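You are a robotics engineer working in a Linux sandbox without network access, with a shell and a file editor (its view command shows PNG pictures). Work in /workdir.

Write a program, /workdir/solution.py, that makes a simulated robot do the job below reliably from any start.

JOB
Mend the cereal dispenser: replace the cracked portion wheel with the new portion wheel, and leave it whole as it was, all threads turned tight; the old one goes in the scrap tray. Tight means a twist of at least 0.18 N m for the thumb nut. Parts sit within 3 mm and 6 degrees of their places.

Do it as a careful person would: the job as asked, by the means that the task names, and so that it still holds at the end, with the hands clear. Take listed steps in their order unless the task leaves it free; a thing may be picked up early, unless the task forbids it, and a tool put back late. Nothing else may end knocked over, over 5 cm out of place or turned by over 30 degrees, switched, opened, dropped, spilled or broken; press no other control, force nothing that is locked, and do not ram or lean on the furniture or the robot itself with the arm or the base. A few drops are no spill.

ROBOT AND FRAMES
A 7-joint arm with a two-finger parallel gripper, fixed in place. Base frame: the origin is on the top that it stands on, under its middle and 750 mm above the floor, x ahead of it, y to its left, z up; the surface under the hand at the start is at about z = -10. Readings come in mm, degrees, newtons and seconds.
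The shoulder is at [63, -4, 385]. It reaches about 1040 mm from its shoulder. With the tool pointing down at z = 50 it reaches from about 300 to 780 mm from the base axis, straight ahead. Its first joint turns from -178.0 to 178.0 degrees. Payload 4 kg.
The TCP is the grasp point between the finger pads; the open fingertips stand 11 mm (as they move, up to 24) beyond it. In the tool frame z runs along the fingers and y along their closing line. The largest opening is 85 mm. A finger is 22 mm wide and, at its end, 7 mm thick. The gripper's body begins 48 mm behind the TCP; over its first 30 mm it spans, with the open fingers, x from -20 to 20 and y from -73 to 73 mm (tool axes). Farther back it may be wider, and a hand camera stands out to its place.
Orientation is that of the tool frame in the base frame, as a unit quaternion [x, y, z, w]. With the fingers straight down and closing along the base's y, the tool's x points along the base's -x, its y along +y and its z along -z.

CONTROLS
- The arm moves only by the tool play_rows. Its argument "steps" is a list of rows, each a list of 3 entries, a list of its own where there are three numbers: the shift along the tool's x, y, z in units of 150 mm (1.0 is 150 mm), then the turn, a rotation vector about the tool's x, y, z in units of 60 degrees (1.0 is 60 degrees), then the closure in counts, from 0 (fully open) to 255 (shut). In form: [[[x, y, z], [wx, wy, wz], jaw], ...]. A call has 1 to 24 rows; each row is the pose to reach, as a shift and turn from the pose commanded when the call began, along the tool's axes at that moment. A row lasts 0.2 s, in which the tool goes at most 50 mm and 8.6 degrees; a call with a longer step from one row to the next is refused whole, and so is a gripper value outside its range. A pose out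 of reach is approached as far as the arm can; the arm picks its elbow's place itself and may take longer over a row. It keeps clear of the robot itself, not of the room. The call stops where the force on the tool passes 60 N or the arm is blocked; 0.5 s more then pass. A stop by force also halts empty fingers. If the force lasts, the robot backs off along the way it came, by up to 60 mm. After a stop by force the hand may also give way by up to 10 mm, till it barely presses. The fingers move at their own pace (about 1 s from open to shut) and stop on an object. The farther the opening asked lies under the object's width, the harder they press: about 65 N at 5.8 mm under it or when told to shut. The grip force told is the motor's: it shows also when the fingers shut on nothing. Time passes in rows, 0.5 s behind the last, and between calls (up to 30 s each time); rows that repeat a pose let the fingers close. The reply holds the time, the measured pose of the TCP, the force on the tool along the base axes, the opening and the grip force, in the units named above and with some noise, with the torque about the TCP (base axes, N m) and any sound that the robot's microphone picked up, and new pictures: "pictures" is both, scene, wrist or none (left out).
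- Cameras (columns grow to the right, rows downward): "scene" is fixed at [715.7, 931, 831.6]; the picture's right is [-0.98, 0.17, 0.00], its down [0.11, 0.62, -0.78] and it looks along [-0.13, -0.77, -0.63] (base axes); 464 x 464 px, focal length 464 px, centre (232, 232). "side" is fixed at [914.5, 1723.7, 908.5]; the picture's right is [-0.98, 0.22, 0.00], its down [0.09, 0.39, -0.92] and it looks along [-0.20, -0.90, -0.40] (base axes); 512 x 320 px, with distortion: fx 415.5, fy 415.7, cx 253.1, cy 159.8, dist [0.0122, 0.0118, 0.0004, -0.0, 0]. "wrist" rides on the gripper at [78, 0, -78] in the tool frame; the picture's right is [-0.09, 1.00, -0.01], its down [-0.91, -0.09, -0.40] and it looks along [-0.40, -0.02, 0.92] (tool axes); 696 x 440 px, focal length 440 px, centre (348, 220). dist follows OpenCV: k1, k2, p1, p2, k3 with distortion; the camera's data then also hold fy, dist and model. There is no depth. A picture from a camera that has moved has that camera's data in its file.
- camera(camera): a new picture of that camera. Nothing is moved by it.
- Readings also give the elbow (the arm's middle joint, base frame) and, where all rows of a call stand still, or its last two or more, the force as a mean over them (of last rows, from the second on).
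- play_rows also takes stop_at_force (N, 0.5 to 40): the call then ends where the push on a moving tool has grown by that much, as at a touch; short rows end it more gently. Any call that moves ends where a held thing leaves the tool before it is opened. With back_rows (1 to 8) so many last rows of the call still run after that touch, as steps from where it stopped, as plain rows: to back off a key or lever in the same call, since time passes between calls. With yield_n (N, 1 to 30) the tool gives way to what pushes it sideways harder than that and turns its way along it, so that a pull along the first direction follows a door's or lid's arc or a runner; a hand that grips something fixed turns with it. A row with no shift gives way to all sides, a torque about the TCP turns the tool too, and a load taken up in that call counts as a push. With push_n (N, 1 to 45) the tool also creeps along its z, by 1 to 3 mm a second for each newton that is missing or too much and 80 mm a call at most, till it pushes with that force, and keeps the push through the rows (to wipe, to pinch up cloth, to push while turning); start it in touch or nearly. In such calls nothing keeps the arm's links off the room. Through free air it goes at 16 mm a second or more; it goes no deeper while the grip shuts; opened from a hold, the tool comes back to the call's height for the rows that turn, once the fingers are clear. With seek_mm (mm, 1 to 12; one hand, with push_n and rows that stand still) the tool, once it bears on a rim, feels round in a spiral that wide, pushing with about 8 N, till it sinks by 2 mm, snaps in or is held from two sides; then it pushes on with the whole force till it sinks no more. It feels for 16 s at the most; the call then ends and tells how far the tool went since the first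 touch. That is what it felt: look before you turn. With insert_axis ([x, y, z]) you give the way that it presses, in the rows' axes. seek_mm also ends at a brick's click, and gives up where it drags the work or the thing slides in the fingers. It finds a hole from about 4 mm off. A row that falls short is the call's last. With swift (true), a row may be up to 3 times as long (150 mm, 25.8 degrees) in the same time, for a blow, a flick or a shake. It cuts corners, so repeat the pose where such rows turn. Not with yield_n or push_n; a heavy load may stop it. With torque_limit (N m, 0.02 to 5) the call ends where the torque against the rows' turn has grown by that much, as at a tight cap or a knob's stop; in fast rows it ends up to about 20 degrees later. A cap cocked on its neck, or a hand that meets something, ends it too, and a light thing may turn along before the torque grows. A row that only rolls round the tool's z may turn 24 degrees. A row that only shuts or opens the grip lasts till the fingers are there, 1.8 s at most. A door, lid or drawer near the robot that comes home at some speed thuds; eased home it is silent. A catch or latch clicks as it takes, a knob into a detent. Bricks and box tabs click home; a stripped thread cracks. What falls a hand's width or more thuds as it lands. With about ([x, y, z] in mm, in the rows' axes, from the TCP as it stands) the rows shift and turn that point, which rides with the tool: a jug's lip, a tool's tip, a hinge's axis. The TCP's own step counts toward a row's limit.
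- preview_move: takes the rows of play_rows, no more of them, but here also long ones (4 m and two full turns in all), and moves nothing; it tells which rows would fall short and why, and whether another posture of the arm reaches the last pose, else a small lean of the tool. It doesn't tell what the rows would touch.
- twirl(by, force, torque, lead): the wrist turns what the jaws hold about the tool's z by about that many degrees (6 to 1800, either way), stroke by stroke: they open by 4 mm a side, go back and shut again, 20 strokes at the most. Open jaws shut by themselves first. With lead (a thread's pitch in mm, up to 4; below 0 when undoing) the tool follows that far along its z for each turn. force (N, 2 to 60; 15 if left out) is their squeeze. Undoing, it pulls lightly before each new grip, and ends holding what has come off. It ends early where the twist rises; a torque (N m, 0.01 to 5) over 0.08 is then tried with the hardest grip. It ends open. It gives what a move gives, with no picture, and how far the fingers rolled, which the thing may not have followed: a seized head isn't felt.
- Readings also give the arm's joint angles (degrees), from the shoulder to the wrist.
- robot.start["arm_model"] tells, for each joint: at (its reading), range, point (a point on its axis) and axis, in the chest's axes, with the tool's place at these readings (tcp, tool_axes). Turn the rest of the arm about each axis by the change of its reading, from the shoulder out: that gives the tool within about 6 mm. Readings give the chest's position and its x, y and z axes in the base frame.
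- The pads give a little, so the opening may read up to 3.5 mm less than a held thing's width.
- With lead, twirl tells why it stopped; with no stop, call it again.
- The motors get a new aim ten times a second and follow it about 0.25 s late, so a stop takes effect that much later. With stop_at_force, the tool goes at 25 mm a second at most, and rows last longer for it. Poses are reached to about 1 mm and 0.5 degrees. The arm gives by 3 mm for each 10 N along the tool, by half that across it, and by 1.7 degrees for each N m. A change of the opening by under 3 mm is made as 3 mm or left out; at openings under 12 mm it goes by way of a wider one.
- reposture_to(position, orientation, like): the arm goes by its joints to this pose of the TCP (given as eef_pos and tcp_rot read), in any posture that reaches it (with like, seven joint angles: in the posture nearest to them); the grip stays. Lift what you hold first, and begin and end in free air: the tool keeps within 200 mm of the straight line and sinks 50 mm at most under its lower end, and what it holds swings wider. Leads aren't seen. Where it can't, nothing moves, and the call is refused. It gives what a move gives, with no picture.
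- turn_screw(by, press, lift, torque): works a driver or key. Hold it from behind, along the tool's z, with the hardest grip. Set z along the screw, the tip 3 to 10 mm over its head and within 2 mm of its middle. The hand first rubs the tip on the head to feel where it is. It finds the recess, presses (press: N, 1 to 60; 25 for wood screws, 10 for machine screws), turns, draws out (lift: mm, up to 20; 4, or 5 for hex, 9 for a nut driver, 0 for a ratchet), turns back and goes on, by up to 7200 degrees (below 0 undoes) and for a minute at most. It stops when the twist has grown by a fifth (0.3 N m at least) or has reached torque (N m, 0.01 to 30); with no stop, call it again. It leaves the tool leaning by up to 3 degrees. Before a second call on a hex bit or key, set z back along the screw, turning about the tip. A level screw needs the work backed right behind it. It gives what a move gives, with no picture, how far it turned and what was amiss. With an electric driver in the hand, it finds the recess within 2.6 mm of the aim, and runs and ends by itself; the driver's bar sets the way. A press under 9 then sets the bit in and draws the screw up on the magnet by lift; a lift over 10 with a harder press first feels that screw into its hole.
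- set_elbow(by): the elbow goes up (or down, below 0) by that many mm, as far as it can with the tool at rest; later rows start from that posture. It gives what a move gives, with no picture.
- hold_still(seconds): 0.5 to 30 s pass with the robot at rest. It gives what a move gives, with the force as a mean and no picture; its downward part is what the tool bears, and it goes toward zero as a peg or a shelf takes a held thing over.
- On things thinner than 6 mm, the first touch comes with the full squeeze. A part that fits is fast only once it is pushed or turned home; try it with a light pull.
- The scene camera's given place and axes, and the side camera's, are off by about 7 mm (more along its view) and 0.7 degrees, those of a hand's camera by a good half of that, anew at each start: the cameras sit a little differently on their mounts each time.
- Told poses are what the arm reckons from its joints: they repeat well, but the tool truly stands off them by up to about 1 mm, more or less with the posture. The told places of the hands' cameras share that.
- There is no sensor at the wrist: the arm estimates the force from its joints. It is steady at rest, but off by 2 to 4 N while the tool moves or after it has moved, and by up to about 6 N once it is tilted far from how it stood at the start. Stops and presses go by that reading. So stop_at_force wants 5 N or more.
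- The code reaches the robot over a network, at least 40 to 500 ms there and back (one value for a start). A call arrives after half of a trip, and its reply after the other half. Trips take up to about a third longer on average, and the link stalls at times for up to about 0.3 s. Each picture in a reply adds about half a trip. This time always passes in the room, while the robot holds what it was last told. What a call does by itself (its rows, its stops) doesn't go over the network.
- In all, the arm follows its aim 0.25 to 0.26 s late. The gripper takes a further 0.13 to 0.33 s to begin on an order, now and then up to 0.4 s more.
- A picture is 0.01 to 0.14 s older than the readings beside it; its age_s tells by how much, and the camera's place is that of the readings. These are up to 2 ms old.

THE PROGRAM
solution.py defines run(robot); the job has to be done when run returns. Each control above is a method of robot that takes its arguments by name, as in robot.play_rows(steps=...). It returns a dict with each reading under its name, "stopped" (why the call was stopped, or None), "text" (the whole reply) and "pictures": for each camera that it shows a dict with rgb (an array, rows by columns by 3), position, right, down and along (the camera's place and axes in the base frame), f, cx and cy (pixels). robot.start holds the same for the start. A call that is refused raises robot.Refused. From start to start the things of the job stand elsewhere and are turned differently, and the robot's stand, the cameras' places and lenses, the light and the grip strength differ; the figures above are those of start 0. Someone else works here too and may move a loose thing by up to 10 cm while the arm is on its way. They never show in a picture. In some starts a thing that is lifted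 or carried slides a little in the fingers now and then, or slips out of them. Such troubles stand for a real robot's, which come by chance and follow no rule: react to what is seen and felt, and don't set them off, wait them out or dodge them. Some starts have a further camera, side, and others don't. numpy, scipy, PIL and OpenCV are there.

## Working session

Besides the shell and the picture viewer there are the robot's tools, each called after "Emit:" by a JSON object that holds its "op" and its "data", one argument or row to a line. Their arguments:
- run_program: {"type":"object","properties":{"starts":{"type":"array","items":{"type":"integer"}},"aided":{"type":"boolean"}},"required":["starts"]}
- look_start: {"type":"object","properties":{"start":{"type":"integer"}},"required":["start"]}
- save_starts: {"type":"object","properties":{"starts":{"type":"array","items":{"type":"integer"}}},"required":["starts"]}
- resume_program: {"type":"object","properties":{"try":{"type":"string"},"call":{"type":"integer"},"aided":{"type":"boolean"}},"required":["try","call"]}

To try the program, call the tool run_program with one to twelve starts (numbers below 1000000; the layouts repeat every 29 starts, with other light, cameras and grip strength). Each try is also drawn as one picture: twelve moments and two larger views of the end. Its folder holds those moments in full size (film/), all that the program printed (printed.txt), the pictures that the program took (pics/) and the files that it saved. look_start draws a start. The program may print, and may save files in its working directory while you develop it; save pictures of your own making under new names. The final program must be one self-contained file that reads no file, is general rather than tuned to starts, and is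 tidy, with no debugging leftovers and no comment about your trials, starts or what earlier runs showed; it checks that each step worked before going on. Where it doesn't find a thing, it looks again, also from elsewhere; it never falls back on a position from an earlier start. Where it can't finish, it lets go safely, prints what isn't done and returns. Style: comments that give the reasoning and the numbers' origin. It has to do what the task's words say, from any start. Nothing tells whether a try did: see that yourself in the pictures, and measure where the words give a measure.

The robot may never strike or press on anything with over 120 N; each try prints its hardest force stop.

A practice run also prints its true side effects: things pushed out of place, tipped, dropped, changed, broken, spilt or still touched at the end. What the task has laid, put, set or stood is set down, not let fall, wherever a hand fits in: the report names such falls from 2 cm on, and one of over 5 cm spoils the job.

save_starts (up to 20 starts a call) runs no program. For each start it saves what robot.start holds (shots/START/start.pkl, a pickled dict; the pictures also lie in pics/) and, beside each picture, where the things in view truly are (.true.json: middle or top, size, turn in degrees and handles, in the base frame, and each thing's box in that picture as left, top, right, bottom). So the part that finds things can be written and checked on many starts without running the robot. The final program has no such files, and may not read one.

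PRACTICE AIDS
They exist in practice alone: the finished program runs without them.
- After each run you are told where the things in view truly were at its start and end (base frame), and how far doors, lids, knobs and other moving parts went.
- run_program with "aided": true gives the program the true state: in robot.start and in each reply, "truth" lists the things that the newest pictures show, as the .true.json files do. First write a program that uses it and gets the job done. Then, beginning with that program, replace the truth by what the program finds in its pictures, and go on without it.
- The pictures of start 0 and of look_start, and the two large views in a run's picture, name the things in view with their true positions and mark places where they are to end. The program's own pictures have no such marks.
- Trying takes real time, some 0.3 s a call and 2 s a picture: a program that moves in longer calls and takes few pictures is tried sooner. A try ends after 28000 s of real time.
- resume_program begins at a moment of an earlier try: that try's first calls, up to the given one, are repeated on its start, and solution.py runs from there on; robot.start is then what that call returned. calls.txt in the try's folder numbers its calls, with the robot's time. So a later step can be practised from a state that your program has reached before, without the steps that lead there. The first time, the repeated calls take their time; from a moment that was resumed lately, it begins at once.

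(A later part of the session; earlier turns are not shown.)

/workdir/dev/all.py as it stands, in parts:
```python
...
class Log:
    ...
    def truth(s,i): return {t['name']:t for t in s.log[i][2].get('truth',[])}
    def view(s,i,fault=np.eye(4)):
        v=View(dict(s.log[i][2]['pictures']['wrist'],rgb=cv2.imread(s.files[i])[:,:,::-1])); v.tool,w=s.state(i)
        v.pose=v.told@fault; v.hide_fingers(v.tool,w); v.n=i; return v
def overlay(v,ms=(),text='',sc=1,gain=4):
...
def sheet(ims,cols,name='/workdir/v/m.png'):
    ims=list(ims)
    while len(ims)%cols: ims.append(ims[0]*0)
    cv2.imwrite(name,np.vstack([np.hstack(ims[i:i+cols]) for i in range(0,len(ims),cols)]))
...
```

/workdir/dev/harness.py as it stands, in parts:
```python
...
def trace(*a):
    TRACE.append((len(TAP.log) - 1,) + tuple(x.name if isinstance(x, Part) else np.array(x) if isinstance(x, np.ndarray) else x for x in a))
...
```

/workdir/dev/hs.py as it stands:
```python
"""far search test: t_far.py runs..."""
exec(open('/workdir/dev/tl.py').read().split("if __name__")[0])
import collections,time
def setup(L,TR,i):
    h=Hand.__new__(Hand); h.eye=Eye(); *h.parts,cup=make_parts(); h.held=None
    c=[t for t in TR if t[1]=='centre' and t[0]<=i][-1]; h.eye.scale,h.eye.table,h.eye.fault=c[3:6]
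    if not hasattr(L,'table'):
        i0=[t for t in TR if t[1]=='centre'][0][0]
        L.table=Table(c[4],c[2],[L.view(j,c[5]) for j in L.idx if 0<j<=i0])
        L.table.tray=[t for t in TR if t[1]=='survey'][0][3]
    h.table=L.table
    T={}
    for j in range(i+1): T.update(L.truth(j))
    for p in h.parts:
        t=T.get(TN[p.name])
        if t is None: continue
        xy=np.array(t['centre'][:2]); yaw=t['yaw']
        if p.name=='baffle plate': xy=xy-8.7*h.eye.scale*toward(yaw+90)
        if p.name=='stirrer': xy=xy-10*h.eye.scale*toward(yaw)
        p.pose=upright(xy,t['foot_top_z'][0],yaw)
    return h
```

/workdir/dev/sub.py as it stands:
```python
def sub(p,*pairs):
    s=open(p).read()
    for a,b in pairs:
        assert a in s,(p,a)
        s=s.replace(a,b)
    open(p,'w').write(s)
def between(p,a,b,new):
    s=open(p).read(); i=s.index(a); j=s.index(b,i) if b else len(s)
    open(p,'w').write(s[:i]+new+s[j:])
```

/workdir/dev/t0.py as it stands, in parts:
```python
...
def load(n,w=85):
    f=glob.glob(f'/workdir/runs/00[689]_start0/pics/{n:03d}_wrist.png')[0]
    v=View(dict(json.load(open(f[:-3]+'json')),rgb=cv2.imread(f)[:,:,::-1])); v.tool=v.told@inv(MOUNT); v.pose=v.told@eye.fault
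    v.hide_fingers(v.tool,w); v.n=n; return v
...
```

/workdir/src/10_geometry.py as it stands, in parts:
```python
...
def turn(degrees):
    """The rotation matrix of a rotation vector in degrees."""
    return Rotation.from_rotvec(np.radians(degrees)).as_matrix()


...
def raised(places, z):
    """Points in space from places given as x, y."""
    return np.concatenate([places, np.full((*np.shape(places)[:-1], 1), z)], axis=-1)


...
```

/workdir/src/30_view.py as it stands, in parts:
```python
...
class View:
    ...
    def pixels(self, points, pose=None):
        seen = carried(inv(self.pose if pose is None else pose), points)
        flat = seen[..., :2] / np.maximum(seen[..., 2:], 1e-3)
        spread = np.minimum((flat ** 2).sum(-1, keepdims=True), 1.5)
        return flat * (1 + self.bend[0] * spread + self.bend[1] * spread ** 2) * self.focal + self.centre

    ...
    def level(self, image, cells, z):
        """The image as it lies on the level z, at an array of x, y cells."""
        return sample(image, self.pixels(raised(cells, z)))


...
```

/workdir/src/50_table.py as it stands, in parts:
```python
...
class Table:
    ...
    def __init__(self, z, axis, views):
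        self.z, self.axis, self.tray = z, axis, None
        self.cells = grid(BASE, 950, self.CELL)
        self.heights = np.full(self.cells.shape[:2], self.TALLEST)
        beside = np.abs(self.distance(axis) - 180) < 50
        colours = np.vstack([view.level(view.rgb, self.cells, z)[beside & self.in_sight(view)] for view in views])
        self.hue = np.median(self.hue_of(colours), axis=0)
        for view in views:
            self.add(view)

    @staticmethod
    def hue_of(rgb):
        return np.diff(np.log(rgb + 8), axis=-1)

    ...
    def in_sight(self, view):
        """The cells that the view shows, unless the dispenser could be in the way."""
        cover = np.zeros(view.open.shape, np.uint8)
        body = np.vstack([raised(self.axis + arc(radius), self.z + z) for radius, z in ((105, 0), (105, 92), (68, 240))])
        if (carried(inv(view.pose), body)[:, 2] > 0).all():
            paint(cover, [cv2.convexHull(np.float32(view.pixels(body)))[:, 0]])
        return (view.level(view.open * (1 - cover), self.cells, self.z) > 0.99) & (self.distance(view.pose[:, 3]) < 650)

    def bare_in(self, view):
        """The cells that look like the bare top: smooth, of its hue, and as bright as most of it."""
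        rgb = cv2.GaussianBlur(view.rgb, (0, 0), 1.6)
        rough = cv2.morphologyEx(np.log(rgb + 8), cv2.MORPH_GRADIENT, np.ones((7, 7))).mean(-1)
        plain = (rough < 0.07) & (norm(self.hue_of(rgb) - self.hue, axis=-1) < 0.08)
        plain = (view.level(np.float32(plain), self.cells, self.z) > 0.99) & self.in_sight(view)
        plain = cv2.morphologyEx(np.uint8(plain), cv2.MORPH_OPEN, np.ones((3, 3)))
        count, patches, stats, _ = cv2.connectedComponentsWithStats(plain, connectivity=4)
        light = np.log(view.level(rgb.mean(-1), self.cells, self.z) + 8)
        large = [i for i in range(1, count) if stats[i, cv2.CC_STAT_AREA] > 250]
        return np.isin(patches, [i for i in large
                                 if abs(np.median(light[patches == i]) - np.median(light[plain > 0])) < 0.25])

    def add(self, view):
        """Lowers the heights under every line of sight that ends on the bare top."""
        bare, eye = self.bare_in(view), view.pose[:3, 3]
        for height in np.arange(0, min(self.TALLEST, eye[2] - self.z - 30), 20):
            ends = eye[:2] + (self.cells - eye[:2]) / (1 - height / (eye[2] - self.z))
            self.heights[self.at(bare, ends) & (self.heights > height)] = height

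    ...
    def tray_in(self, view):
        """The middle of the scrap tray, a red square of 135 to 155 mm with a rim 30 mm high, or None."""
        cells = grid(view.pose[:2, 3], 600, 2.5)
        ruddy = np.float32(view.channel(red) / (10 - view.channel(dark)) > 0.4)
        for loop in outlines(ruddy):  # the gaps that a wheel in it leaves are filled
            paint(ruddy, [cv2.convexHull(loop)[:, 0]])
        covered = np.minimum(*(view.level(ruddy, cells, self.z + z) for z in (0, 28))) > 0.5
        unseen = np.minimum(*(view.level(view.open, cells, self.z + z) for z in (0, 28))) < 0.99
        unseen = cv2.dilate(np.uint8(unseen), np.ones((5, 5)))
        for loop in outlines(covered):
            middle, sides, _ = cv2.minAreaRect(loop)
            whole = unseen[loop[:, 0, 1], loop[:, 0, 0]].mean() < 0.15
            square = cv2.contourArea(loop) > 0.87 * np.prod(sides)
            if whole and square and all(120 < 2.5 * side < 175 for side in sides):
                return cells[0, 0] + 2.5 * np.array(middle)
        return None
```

View /workdir/v/m.png

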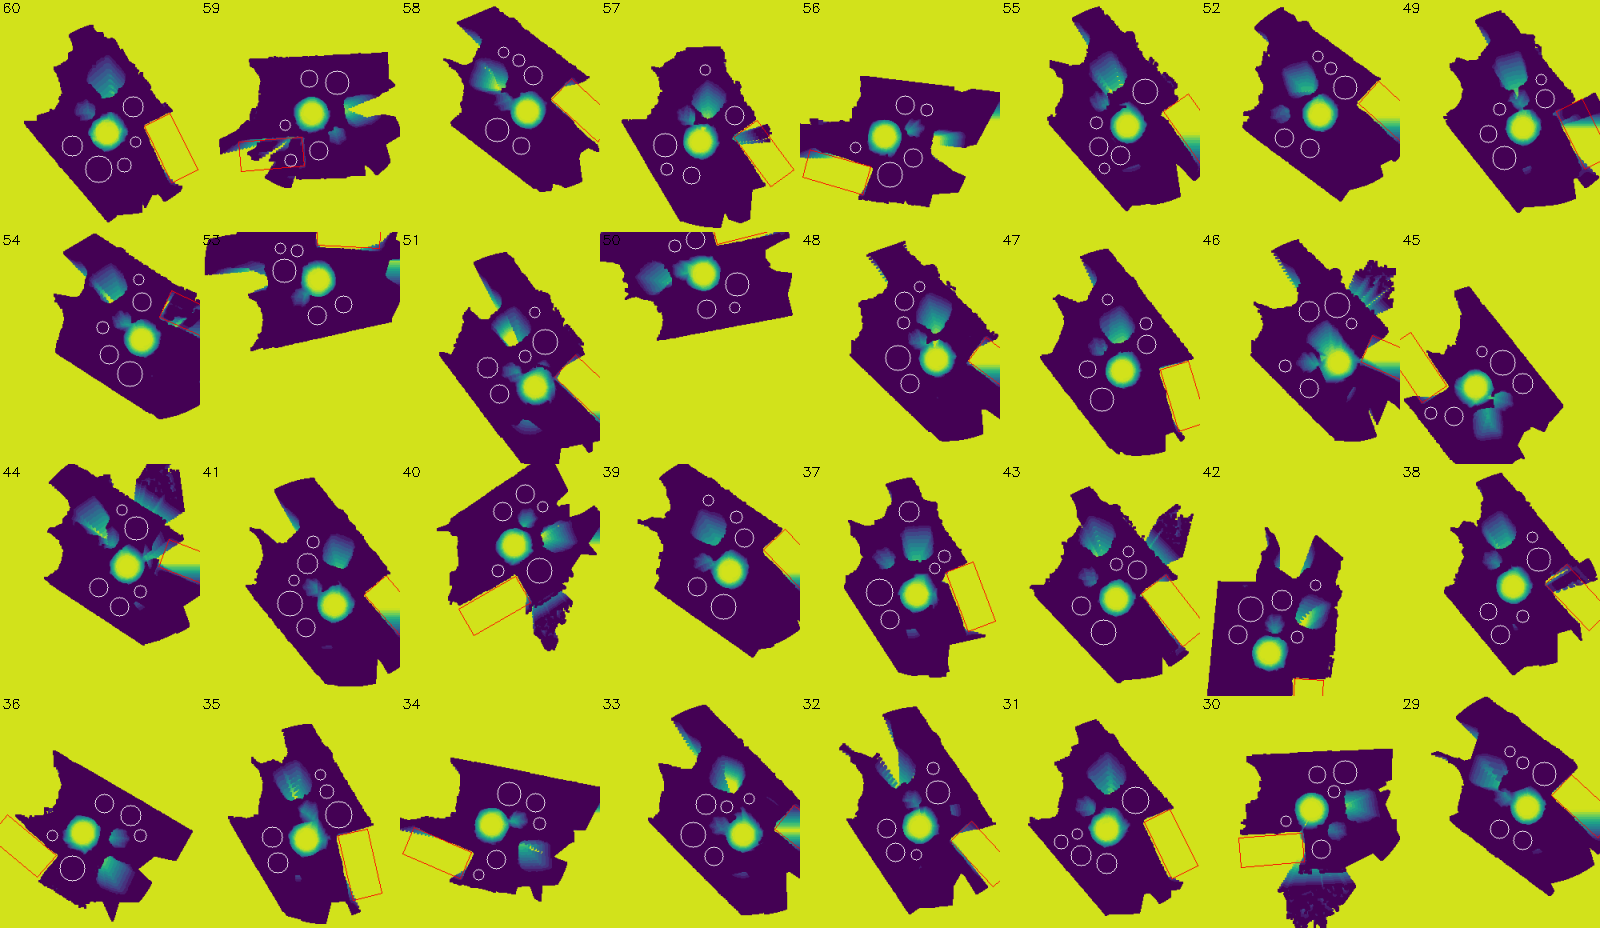

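```bash
cd /workdir && cat > /tmp/e.py <<'EOF'
exec(open('dev/sub.py').read())
between('src/50_table.py','    def bare_in(','    def add(','''    def bare_in(self, view):
        """The cells that look like the bare top: smooth, of its hue, and not overexposed.

        The leaflet's blank panels can look the same. So besides the largest such patch, only
        those count that lie for a good part where the top is known to be bare.
        """
        rgb = cv2.GaussianBlur(view.rgb, (0, 0), 1.6)
        rough = cv2.morphologyEx(np.log(rgb + 8), cv2.MORPH_GRADIENT, np.ones((7, 7))).mean(-1)
        plain = (rough < 0.07) & (norm(self.hue_of(rgb) - self.hue, axis=-1) < 0.08) & (rgb.mean(-1) < 245)
        plain = (view.level(np.float32(plain), self.cells, self.z) > 0.99) & self.in_sight(view)
        plain = cv2.morphologyEx(np.uint8(plain), cv2.MORPH_OPEN, np.ones((3, 3)))
        _, patches = cv2.connectedComponents(plain, connectivity=4)
        size, known = (np.bincount(patches.ravel(), cells.ravel()) for cells in (plain, plain * (self.heights == 0)))
        return ((size > 100) & (known > size / 3) | (size >= max(size.max(), 1200)))[patches]

''')
sub('src/50_table.py',('''        for view in views:
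            self.add(view)
''','''        for view in views + views:  # the second round builds on what the first has shown
            self.add(view)
'''),('.mean() < 0.15','.mean() < 0.2'))
EOF
python3 /tmp/e.py; python3 dev/t_leaf.py
```

```text
60:0.00 59:0.00 58:0.00 57:0.00 56:0.00 55:0.00 52:0.00 49:0.32 54:0.00 53:0.00 51:0.00 50:0.00 48:0.00 47:0.00 46:0.00 45:0.00 44:0.00 41:0.00 40:0.00 39:0.00 37:0.00 43:0.00 42:0.00 38:0.00 36:0.00 35:0.00 34:0.00 33:0.00 32:0.00 31:0.00 30:0.00 29:0.00
```

```bash
cd /workdir && cp v/m.png v/maps.png; cat > /tmp/t.py <<'EOF'
exec(open('/workdir/dev/hs.py').read())
L=Log('025_start49'); TR=pickle.load(open(L.d+'/trace.pkl','rb')); h=setup(L,TR,137); ims=[]
T={}
for j in range(len(L.log))[::-1]: T.update(L.truth(j))
tb=h.table; t=T['leaflet']; R=turn((0,0,t['yaw']))[:2,:2]; loc=(tb.cells-t['centre'][:2])@R; inside=(np.abs(loc)<np.array(t['size'][:2])/2-(15,35)).all(-1)
tb.heights[:]=265
for i in [i for i in L.idx if 0<i<60]:
    v=L.view(i,h.eye.fault); b=tb.bare_in(v)
    if b[inside].mean()>.02:
        im=overlay(v,text=str(i))
        for q in v.pixels(raised(tb.cells[b],tb.z))[::2]: cv2.circle(im,tuple(np.int32(q)),0,(0,255,0))
        ims.append(im)
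print(len(ims)); sheet(ims[:2],2)
EOF
python3 /tmp/t.py
```

```text
0Traceback (most recent call last):
  File "/tmp/t.py", line 13, in <module>
    print(len(ims)); sheet(ims[:2],2)
                     ~~~~~^^^^^^^^^^^
  File "<string>", line 34, in sheet
    return _nx.concatenate(arrs, 0, dtype=dtype, casting=casting)
           ~~~~~~~~~~~~~~~^^^^^^^^^^^^^^^^^^^^^^^^^^^^^^^^^^^^^^^
ValueError: need at least one array to concatenate
```

```bash
cd /workdir && sed -i 's/^for i in \[i for i in L.idx if 0<i<60\]:/for i in [i for i in L.idx if 0<i<20]*2+[i for i in L.idx if 40<i<60]:/; s/b=tb.bare_in(v)$/b=tb.bare_in(v); tb.add(v)/' /tmp/t.py && python3 /tmp/t.py
```

```text
2
```

View /workdir/v/m.png

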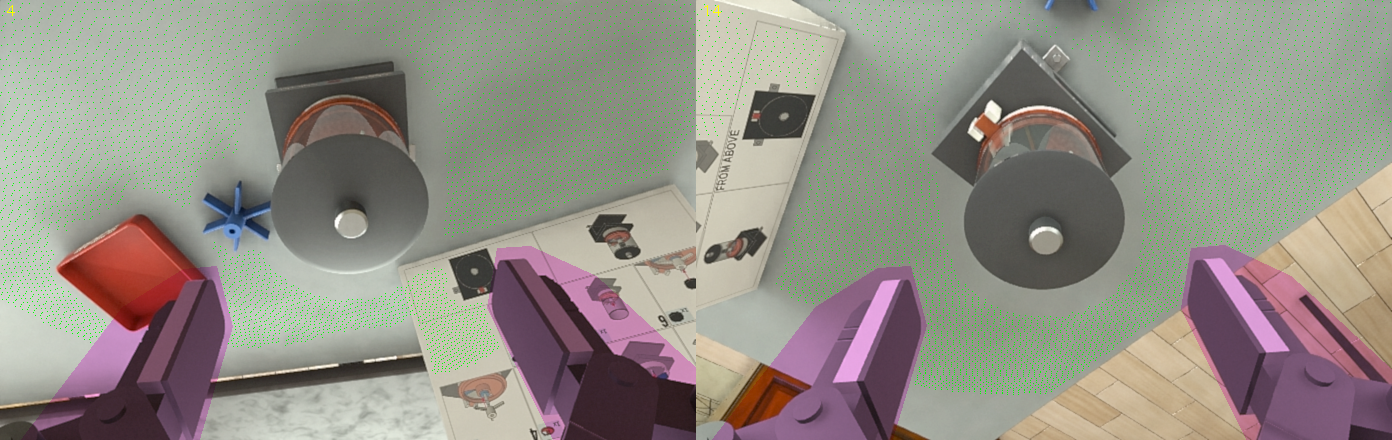

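View /workdir/v/maps.png

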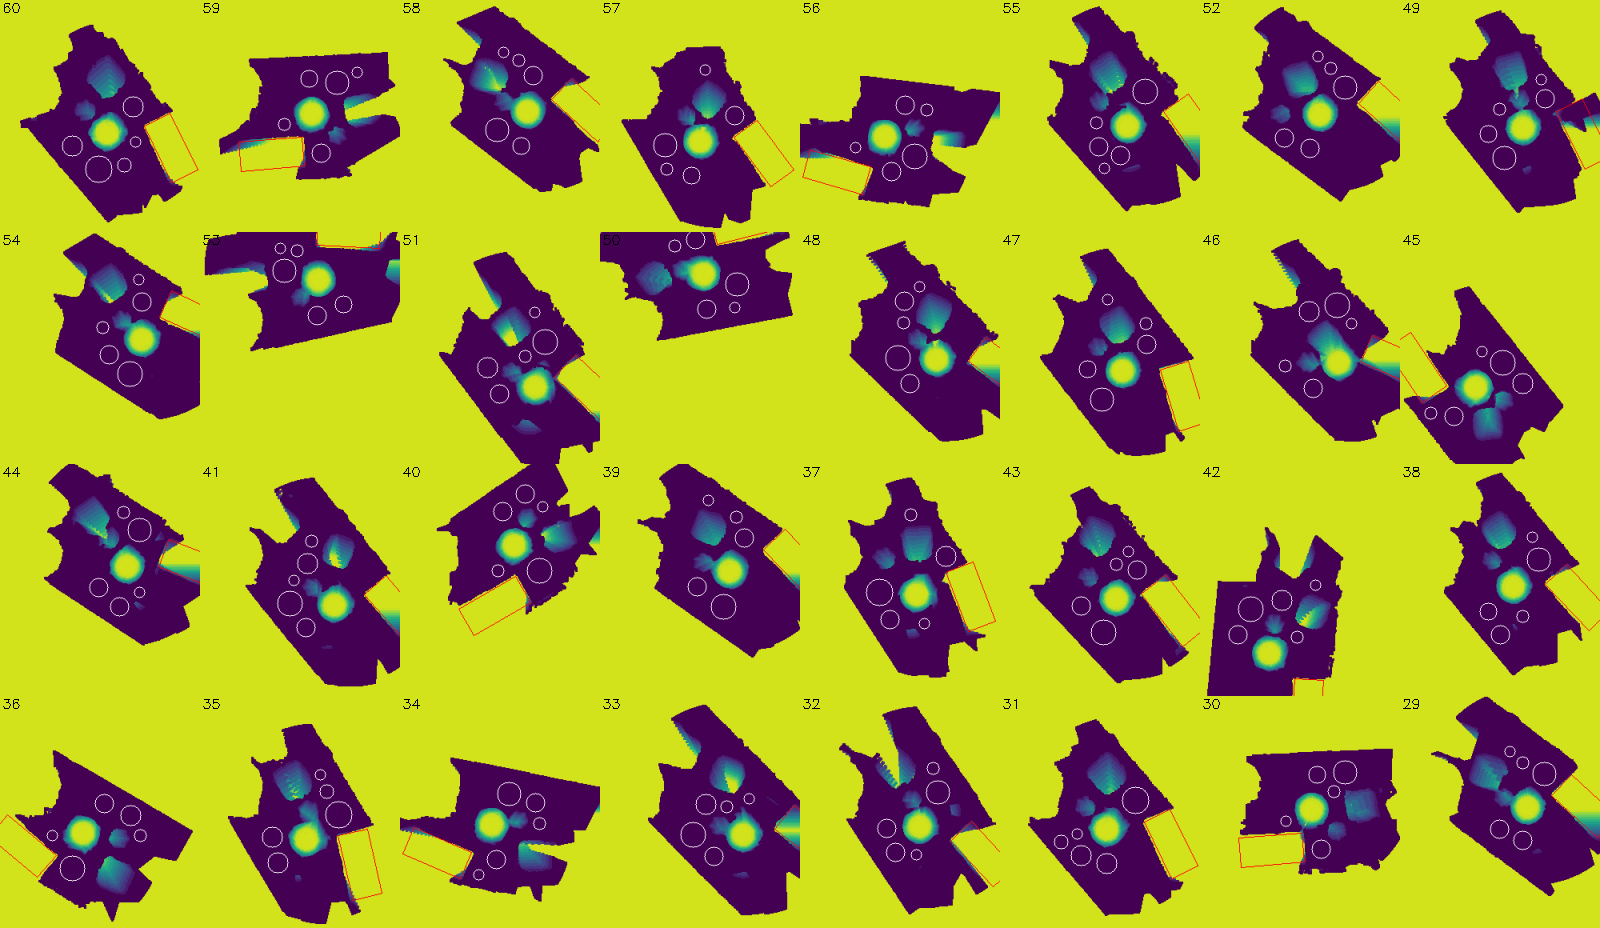

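```bash
cd /workdir && cat > /tmp/e.py <<'EOF'
exec(open('dev/sub.py').read())
between('src/50_table.py','        The leaflet\'s blank','        """\n        rgb','''        The leaflet's blank panels can look the same, so only the largest such patch counts.
''')
between('src/50_table.py','        size, known =','    def add(','''        sizes = np.bincount(patches.ravel(), plain.ravel())
        return (sizes >= max(sizes.max(), (200 / self.CELL) ** 2))[patches]

''')
sub('src/50_table.py',('''        for view in views + views:  # the second round builds on what the first has shown
''','''        for view in views:
'''))
EOF
python3 /tmp/e.py; python3 dev/t_leaf.py
```

```text
60:0.00 59:0.00 58:0.00 57:0.00 56:0.00 55:0.00 52:0.00 49:0.00 54:0.00 53:0.00 51:0.00 50:0.00 48:0.00 47:0.00 46:0.00 45:0.00 44:0.00 41:0.00 40:0.00 39:0.00 37:0.00 43:0.00 42:0.00 38:0.00 36:0.00 35:0.00 34:0.00 33:0.00 32:0.00 31:0.00 30:0.00 29:0.00
```

View /workdir/v/m.png

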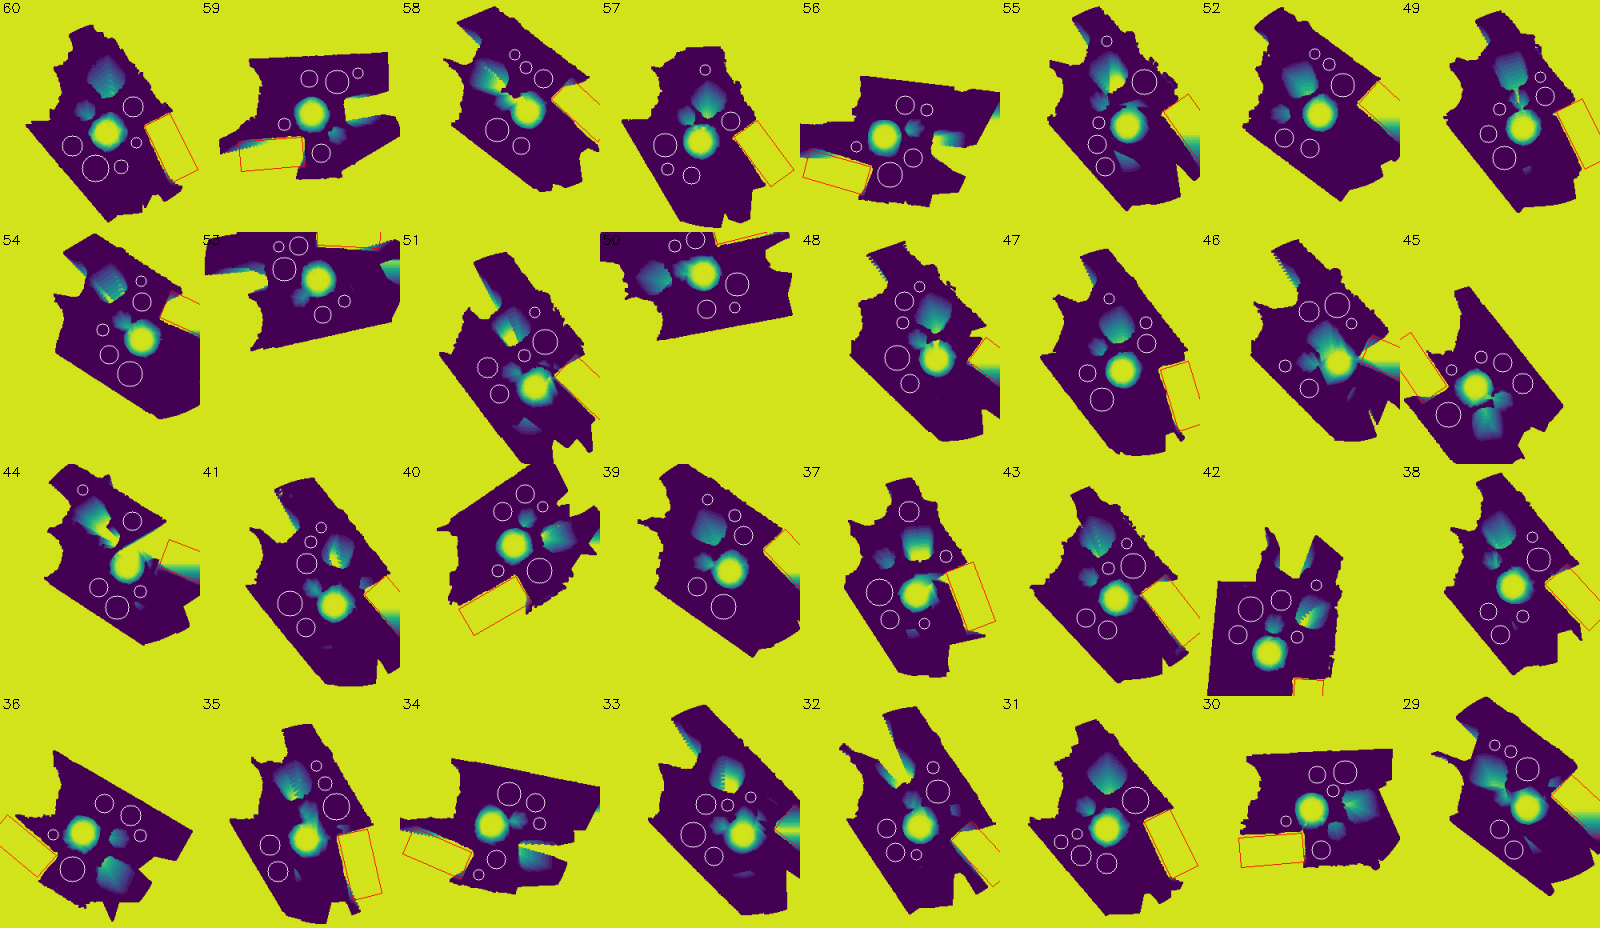

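```bash
cd /workdir && cat build.sh && wc -l src/*.py dev/harness.py && cat src/00_head.py src/10_geometry.py src/20_shapes.py src/25_parts.py
```

```text
#!/bin/bash
# dev build: sources + harness
cat /workdir/src/*.py /workdir/dev/harness.py > /workdir/solution.py && python3 -m py_compile /workdir/solution.py && echo built
    9 src/00_head.py
   95 src/10_geometry.py
  115 src/20_shapes.py
   67 src/25_parts.py
   78 src/30_view.py
  162 src/35_eye.py
  159 src/40_arm.py
   89 src/50_table.py
  376 src/60_hand.py
  306 src/70_job.py
   38 dev/harness.py
 1494 total
from contextlib import suppress
from dataclasses import dataclass
from functools import partial
from itertools import chain

import cv2
import numpy as np
from numpy.linalg import inv, norm
from scipy.spatial.transform import Rotation


# ---------------------------------------------------------------- geometry

def frame(position=(0, 0, 0), rotation=None):
    """A rigid pose as a 4 x 4 matrix."""
    pose = np.eye(4)
    pose[:3, 3] = position
    if rotation is not None:
        pose[:3, :3] = rotation
    return pose


def turn(degrees):
    """The rotation matrix of a rotation vector in degrees."""
    return Rotation.from_rotvec(np.radians(degrees)).as_matrix()


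def turn_of(rotation):
    """The rotation vector, in degrees, of a rotation matrix or a pose."""
    return np.degrees(Rotation.from_matrix(rotation[:3, :3]).as_rotvec())


def upright(xy, z, yaw=0.0):
    """The pose of a thing that stands with its foot at the height z."""
    return frame((xy[0], xy[1], z), turn((0, 0, yaw)))


def pointing_down(xy, z, yaw):
    """The pose of the tool with its fingers down and its camera toward the heading yaw."""
    return upright(xy, z, yaw) @ frame(rotation=turn((180, 0, 0)))


def shifted(pose, x=0.0, y=0.0, z=0.0):
    return frame((x, y, z)) @ pose


def nudged(pose, change):
    """The pose moved in its own axes by three shifts (mm) and a rotation vector (degrees)."""
    return pose @ frame(change[:3], turn(change[3:6]))


def change_of(start, end):
    """The nudge that takes one pose to another."""
    step = inv(start) @ end
    return np.r_[step[:3, 3], turn_of(step)]


def carried(pose, points):
    return points @ pose[:3, :3].T + pose[:3, 3]


def heading(vector):
    return float(np.degrees(np.arctan2(vector[1], vector[0])))


def toward(degrees):
    angle = np.radians(degrees)
    return np.stack([np.cos(angle), np.sin(angle)], axis=-1)


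def yaw_of(pose):
    return heading(pose[:, 0])


def tilt_of(pose):
    return float(np.degrees(np.arccos(np.clip(pose[2, 2], -1, 1))))


def wrapped(angle, period=360.0):
    return (angle + period / 2) % period - period / 2


def unit(vectors):
    return vectors / np.maximum(norm(vectors, axis=-1, keepdims=True), 1e-9)


def raised(places, z):
    """Points in space from places given as x, y."""
    return np.concatenate([places, np.full((*np.shape(places)[:-1], 1), z)], axis=-1)


def grid(middle, reach, step):
    """The places of a square grid round middle; x grows along its rows."""
    line = np.arange(-(reach // step), reach // step + 1) * step
    return np.stack(np.meshgrid(line, line), axis=-1) + np.asarray(middle)[:2]


def outlines(mask):
    return cv2.findContours(np.uint8(mask), cv2.RETR_EXTERNAL, cv2.CHAIN_APPROX_NONE)[0]


def paint(image, loops):
    """Sets to 1 what the loops enclose; they are given in pixels, fractions included."""
    cv2.fillPoly(image, [np.int32(np.clip(loop, -1e5, 1e5) * 16) for loop in loops], 1, shift=4)


# ---------------------------------------------------------------- the parts

def arc(radius, first=0.0, last=360.0):
    """Points of a circle, or of a part of one, 3 mm or 10 degrees apart at most."""
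    sweep = abs(last - first)
    count = max(int(sweep / 10), int(np.radians(sweep) * radius / 3))
    return radius * toward(np.linspace(first, last, count, endpoint=sweep < 360))


def bar(angle, near, far, width):
    """A rectangle that runs outward along the heading angle."""
    corners = np.array([(near, -width / 2), (far, -width / 2), (far, width / 2), (near, width / 2)])
    return corners @ turn((0, 0, angle))[:2, :2].T


class Shape:
    """A body of upright prisms, each given as (low, high, outer loop, holes ...).

    mark is the radius of a bore or a cap in the middle of its top.
    """

    CELL, HALF = 0.5, 100.0
    SHOWS = 1.0  # the share of the outline that can be expected to show

    def __init__(self, *prisms, mark=0.0):
        self.prisms = prisms
        size = int(2 * self.HALF / self.CELL)
        self.top = np.full((size, size), -np.inf, np.float32)
        self.bottom = np.full((size, size), np.inf, np.float32)
        rows = []
        for low, high, *loops in prisms:
            cover = np.zeros((size, size), np.uint8)
            paint(cover, [(loop + self.HALF) / self.CELL for loop in loops])
            self.top[cover > 0] = np.maximum(self.top[cover > 0], high)
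            self.bottom[cover > 0] = np.minimum(self.bottom[cover > 0], low)
            for loop in [loops[0]] + [hole[::-1] for hole in loops[1:]]:
                rows += self.edges(loop, low, high)
        self.points, self.along, self.face_a, self.face_b = np.array(rows).transpose(1, 0, 2)
        self.height = self.points[:, 2].max()
        self.level = self.points[:, 2].mean()
        self.radius = norm(self.points[:, :2], axis=1).max()
        inward = -raised(arc(1), 0)[:36 if mark else 0]
        self.mark = np.array([(0, 0, self.height) - mark * inward, np.cross(inward, (0, 0, 1)), inward])

    @staticmethod
    def edges(loop, low, high):
        """Points on a prism's edges, each with the edge's direction and its two faces' normals."""
        sides = np.roll(loop, -1, axis=0) - loop
        along = raised(unit(sides), 0)
        out = np.cross(along, (0, 0, 1))
        rows = []
        for i, (corner, side) in enumerate(zip(loop, sides)):
            count = max(1, int(norm(side) / 2))
            for share in (np.arange(count) + 0.5) / count:
                for z, up in ((low, -1), (high, 1)):
                    rows.append(((*(corner + share * side), z), along[i], out[i], (0, 0, up)))
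            for z in np.arange(low + 2, high - 1.9, 2):
                rows.append(((*corner, z), (0, 0, 1), out[i - 1], out[i]))
        return rows

    def contains(self, points):
        cell = np.rint((points[..., :2] + self.HALF) / self.CELL)
        column, row = np.moveaxis(np.clip(cell, 0, len(self.top) - 1).astype(int), -1, 0)
        return (self.bottom[row, column] < points[..., 2]) & (points[..., 2] < self.top[row, column])

    def outline(self, eye):
        """The edge points that stand against the background as seen from eye,
        with their directions along the edge and out of the body."""
        ray = unit(self.points - eye)
        keep = (ray * self.face_a).sum(1) * (ray * self.face_b).sum(1) < 0
        points, along, ray = self.points[keep], self.along[keep], ray[keep]
        out = unit(np.cross(along, ray))
        out *= np.sign((out * (self.face_a + self.face_b)[keep]).sum(1))[:, None]
        span = np.hypot(2 * self.radius, self.height)
        line = points + np.arange(-span, span, 1.5)[:, None, None] * ray
        free = ~(self.contains(line + 0.9 * out) | self.contains(line + 2.5 * out)).any(0)
        return np.hstack([[points[free], along[free], out[free]], self.mark])

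    def pattern(self, project, size):
        """A filter that answers where the body stands out; project gives its points' places in it."""
        inside = np.zeros((size, size), np.uint8)
        for low, high, *loops in self.prisms:
            for z in np.linspace(low, high, int((high - low) / 4) + 2):
                paint(inside, [project(raised(loop, z)) for loop in loops])
        return contrast(inside, 4)


class Bands:
    """A clear tube, of which only the dark bands round its two ends show well."""

    SHOWS = 0.75  # they fade against the dispenser's dark base

    def __init__(self, radius, height, band):
        self.radius, self.height, self.level = radius, height, height - band / 2
        self.rims = ((0, -1), (band, 1), (height - band, -1), (height, 1))

    def outline(self, eye):
        ring = arc(self.radius)
        ring = ring[np.abs((unit(eye - raised(ring, self.height / 2))[:, :2] * unit(ring)).sum(1)) > 0.12]
        along = np.cross((0, 0, 1), unit(raised(ring, 0)))
        return np.hstack([[raised(ring, z), along, raised(0 * ring, up)] for z, up in self.rims])

    def pattern(self, project, size):
        inside = np.zeros((size, size), np.uint8)
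        ring = project(raised(arc(self.radius), self.level))
        cv2.polylines(inside, [np.int32(ring * 16)], True, 1, shift=4)
        return contrast(inside, 2)


def contrast(inside, border):
    """The filter for the mean inside a mask less the mean in a border round it."""
    around = cv2.dilate(inside, np.ones((3, 3), np.uint8), iterations=border) - inside
    return np.float32(inside / inside.sum() - around / around.sum())


def dark(rgb):
    return -rgb.max(-1)


def white(rgb):
    return rgb.min(-1)


def red(rgb):
    return rgb[..., 0] - (rgb[..., 1] + rgb[..., 2]) / 2


def blue(rgb):
    return rgb[..., 2] - rgb[..., 0]


def yellow(rgb):
    return rgb[..., :2].min(-1) - rgb[..., 2] - np.maximum(rgb[..., 0] - 1.5 * rgb[..., 1], 0) / 2


@dataclass(eq=False)
class Part:
    """One thing of the job. Lengths are nominal; the dispenser's own scale multiplies them."""

    name: str
    shape: Shape
    colour: callable  # what is higher on the part than around it
    period: float = 0  # the turn after which it looks the same; 0 if it is round
    seat: float = 0  # height of its foot over the table when it is in its place
    entry: float = 0  # how far over the seat it first meets the dispenser
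    width: float = 0  # where it is gripped
    depth: float = 0  # how far the fingertips go down beside it
    wall: float = 0  # how far from its axis it is gripped
    pose: np.ndarray = None  # where it was last seen or left
    home: np.ndarray = None  # where it belongs


def lobed(radius, depth, lobes):
    angles = np.arange(0, 360, 5)
    return (radius + depth * np.cos(np.radians(lobes * angles)))[:, None] * toward(angles)


def make_parts():
    """The parts in the order in which they come off, then the new wheel and the fixed cup that holds it.

    The measures were taken from close pictures of them.
    """
    wheel = Shape((0, 52.2, arc(12.1)), *[(0.6, 23.9, bar(angle, 10, 53.6, 3.9)) for angle in range(0, 360, 60)],
                  mark=4.6)
    window = np.r_[arc(53.2, 30, 150), arc(19.2, 150, 30)]
    baffle = Shape((0.5, 4.2, arc(66.6), window), (0.5, 4.2, bar(90, 60, 84, 15)), (0.5, 9.2, arc(62.3), arc(53.2)),
                   (0.5, 20.1, arc(19.2)), mark=13.4)
    stirrer = Shape((0.2, 20.1, arc(12.15)), *[(1.9, 6.4, bar(angle, 10, 43.8, 3.9)) for angle in (0, 120, 240)],
                    mark=4.5)
    cup = Shape((0, 26.1, arc(62.7), arc(56.5)), *[(0, 35.9, bar(90, 70.2, 84, 6.6) + (x, 0)) for x in (-12.6, 12.6)])
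    return [
        Part("lid", Shape((7.3, 11.1, arc(65.9)), (12, 32, arc(13)), mark=13), dark, 0, 222, 8, 26, 15),
        Part("hopper", Bands(64, 110, 5), dark, 0, 120, 9, 4, 30, 62),
        Part("thumb nut", Shape((3.7, 15, lobed(15.7, 0.57, 8))), dark, 45, 162.3, 11, 32, 12),
        Part("stirrer", stirrer, white, 120, 142, 31, 24, 10),
        Part("baffle plate", baffle, red, 360, 116, 26, 38, 12),
        Part("cracked wheel", wheel, yellow, 60, 90, 83, 24, 20),
        Part("new wheel", wheel, blue, 60, 90, 83, 24, 20),
        Part("cup", cup, white, 360, 90),
    ]
```

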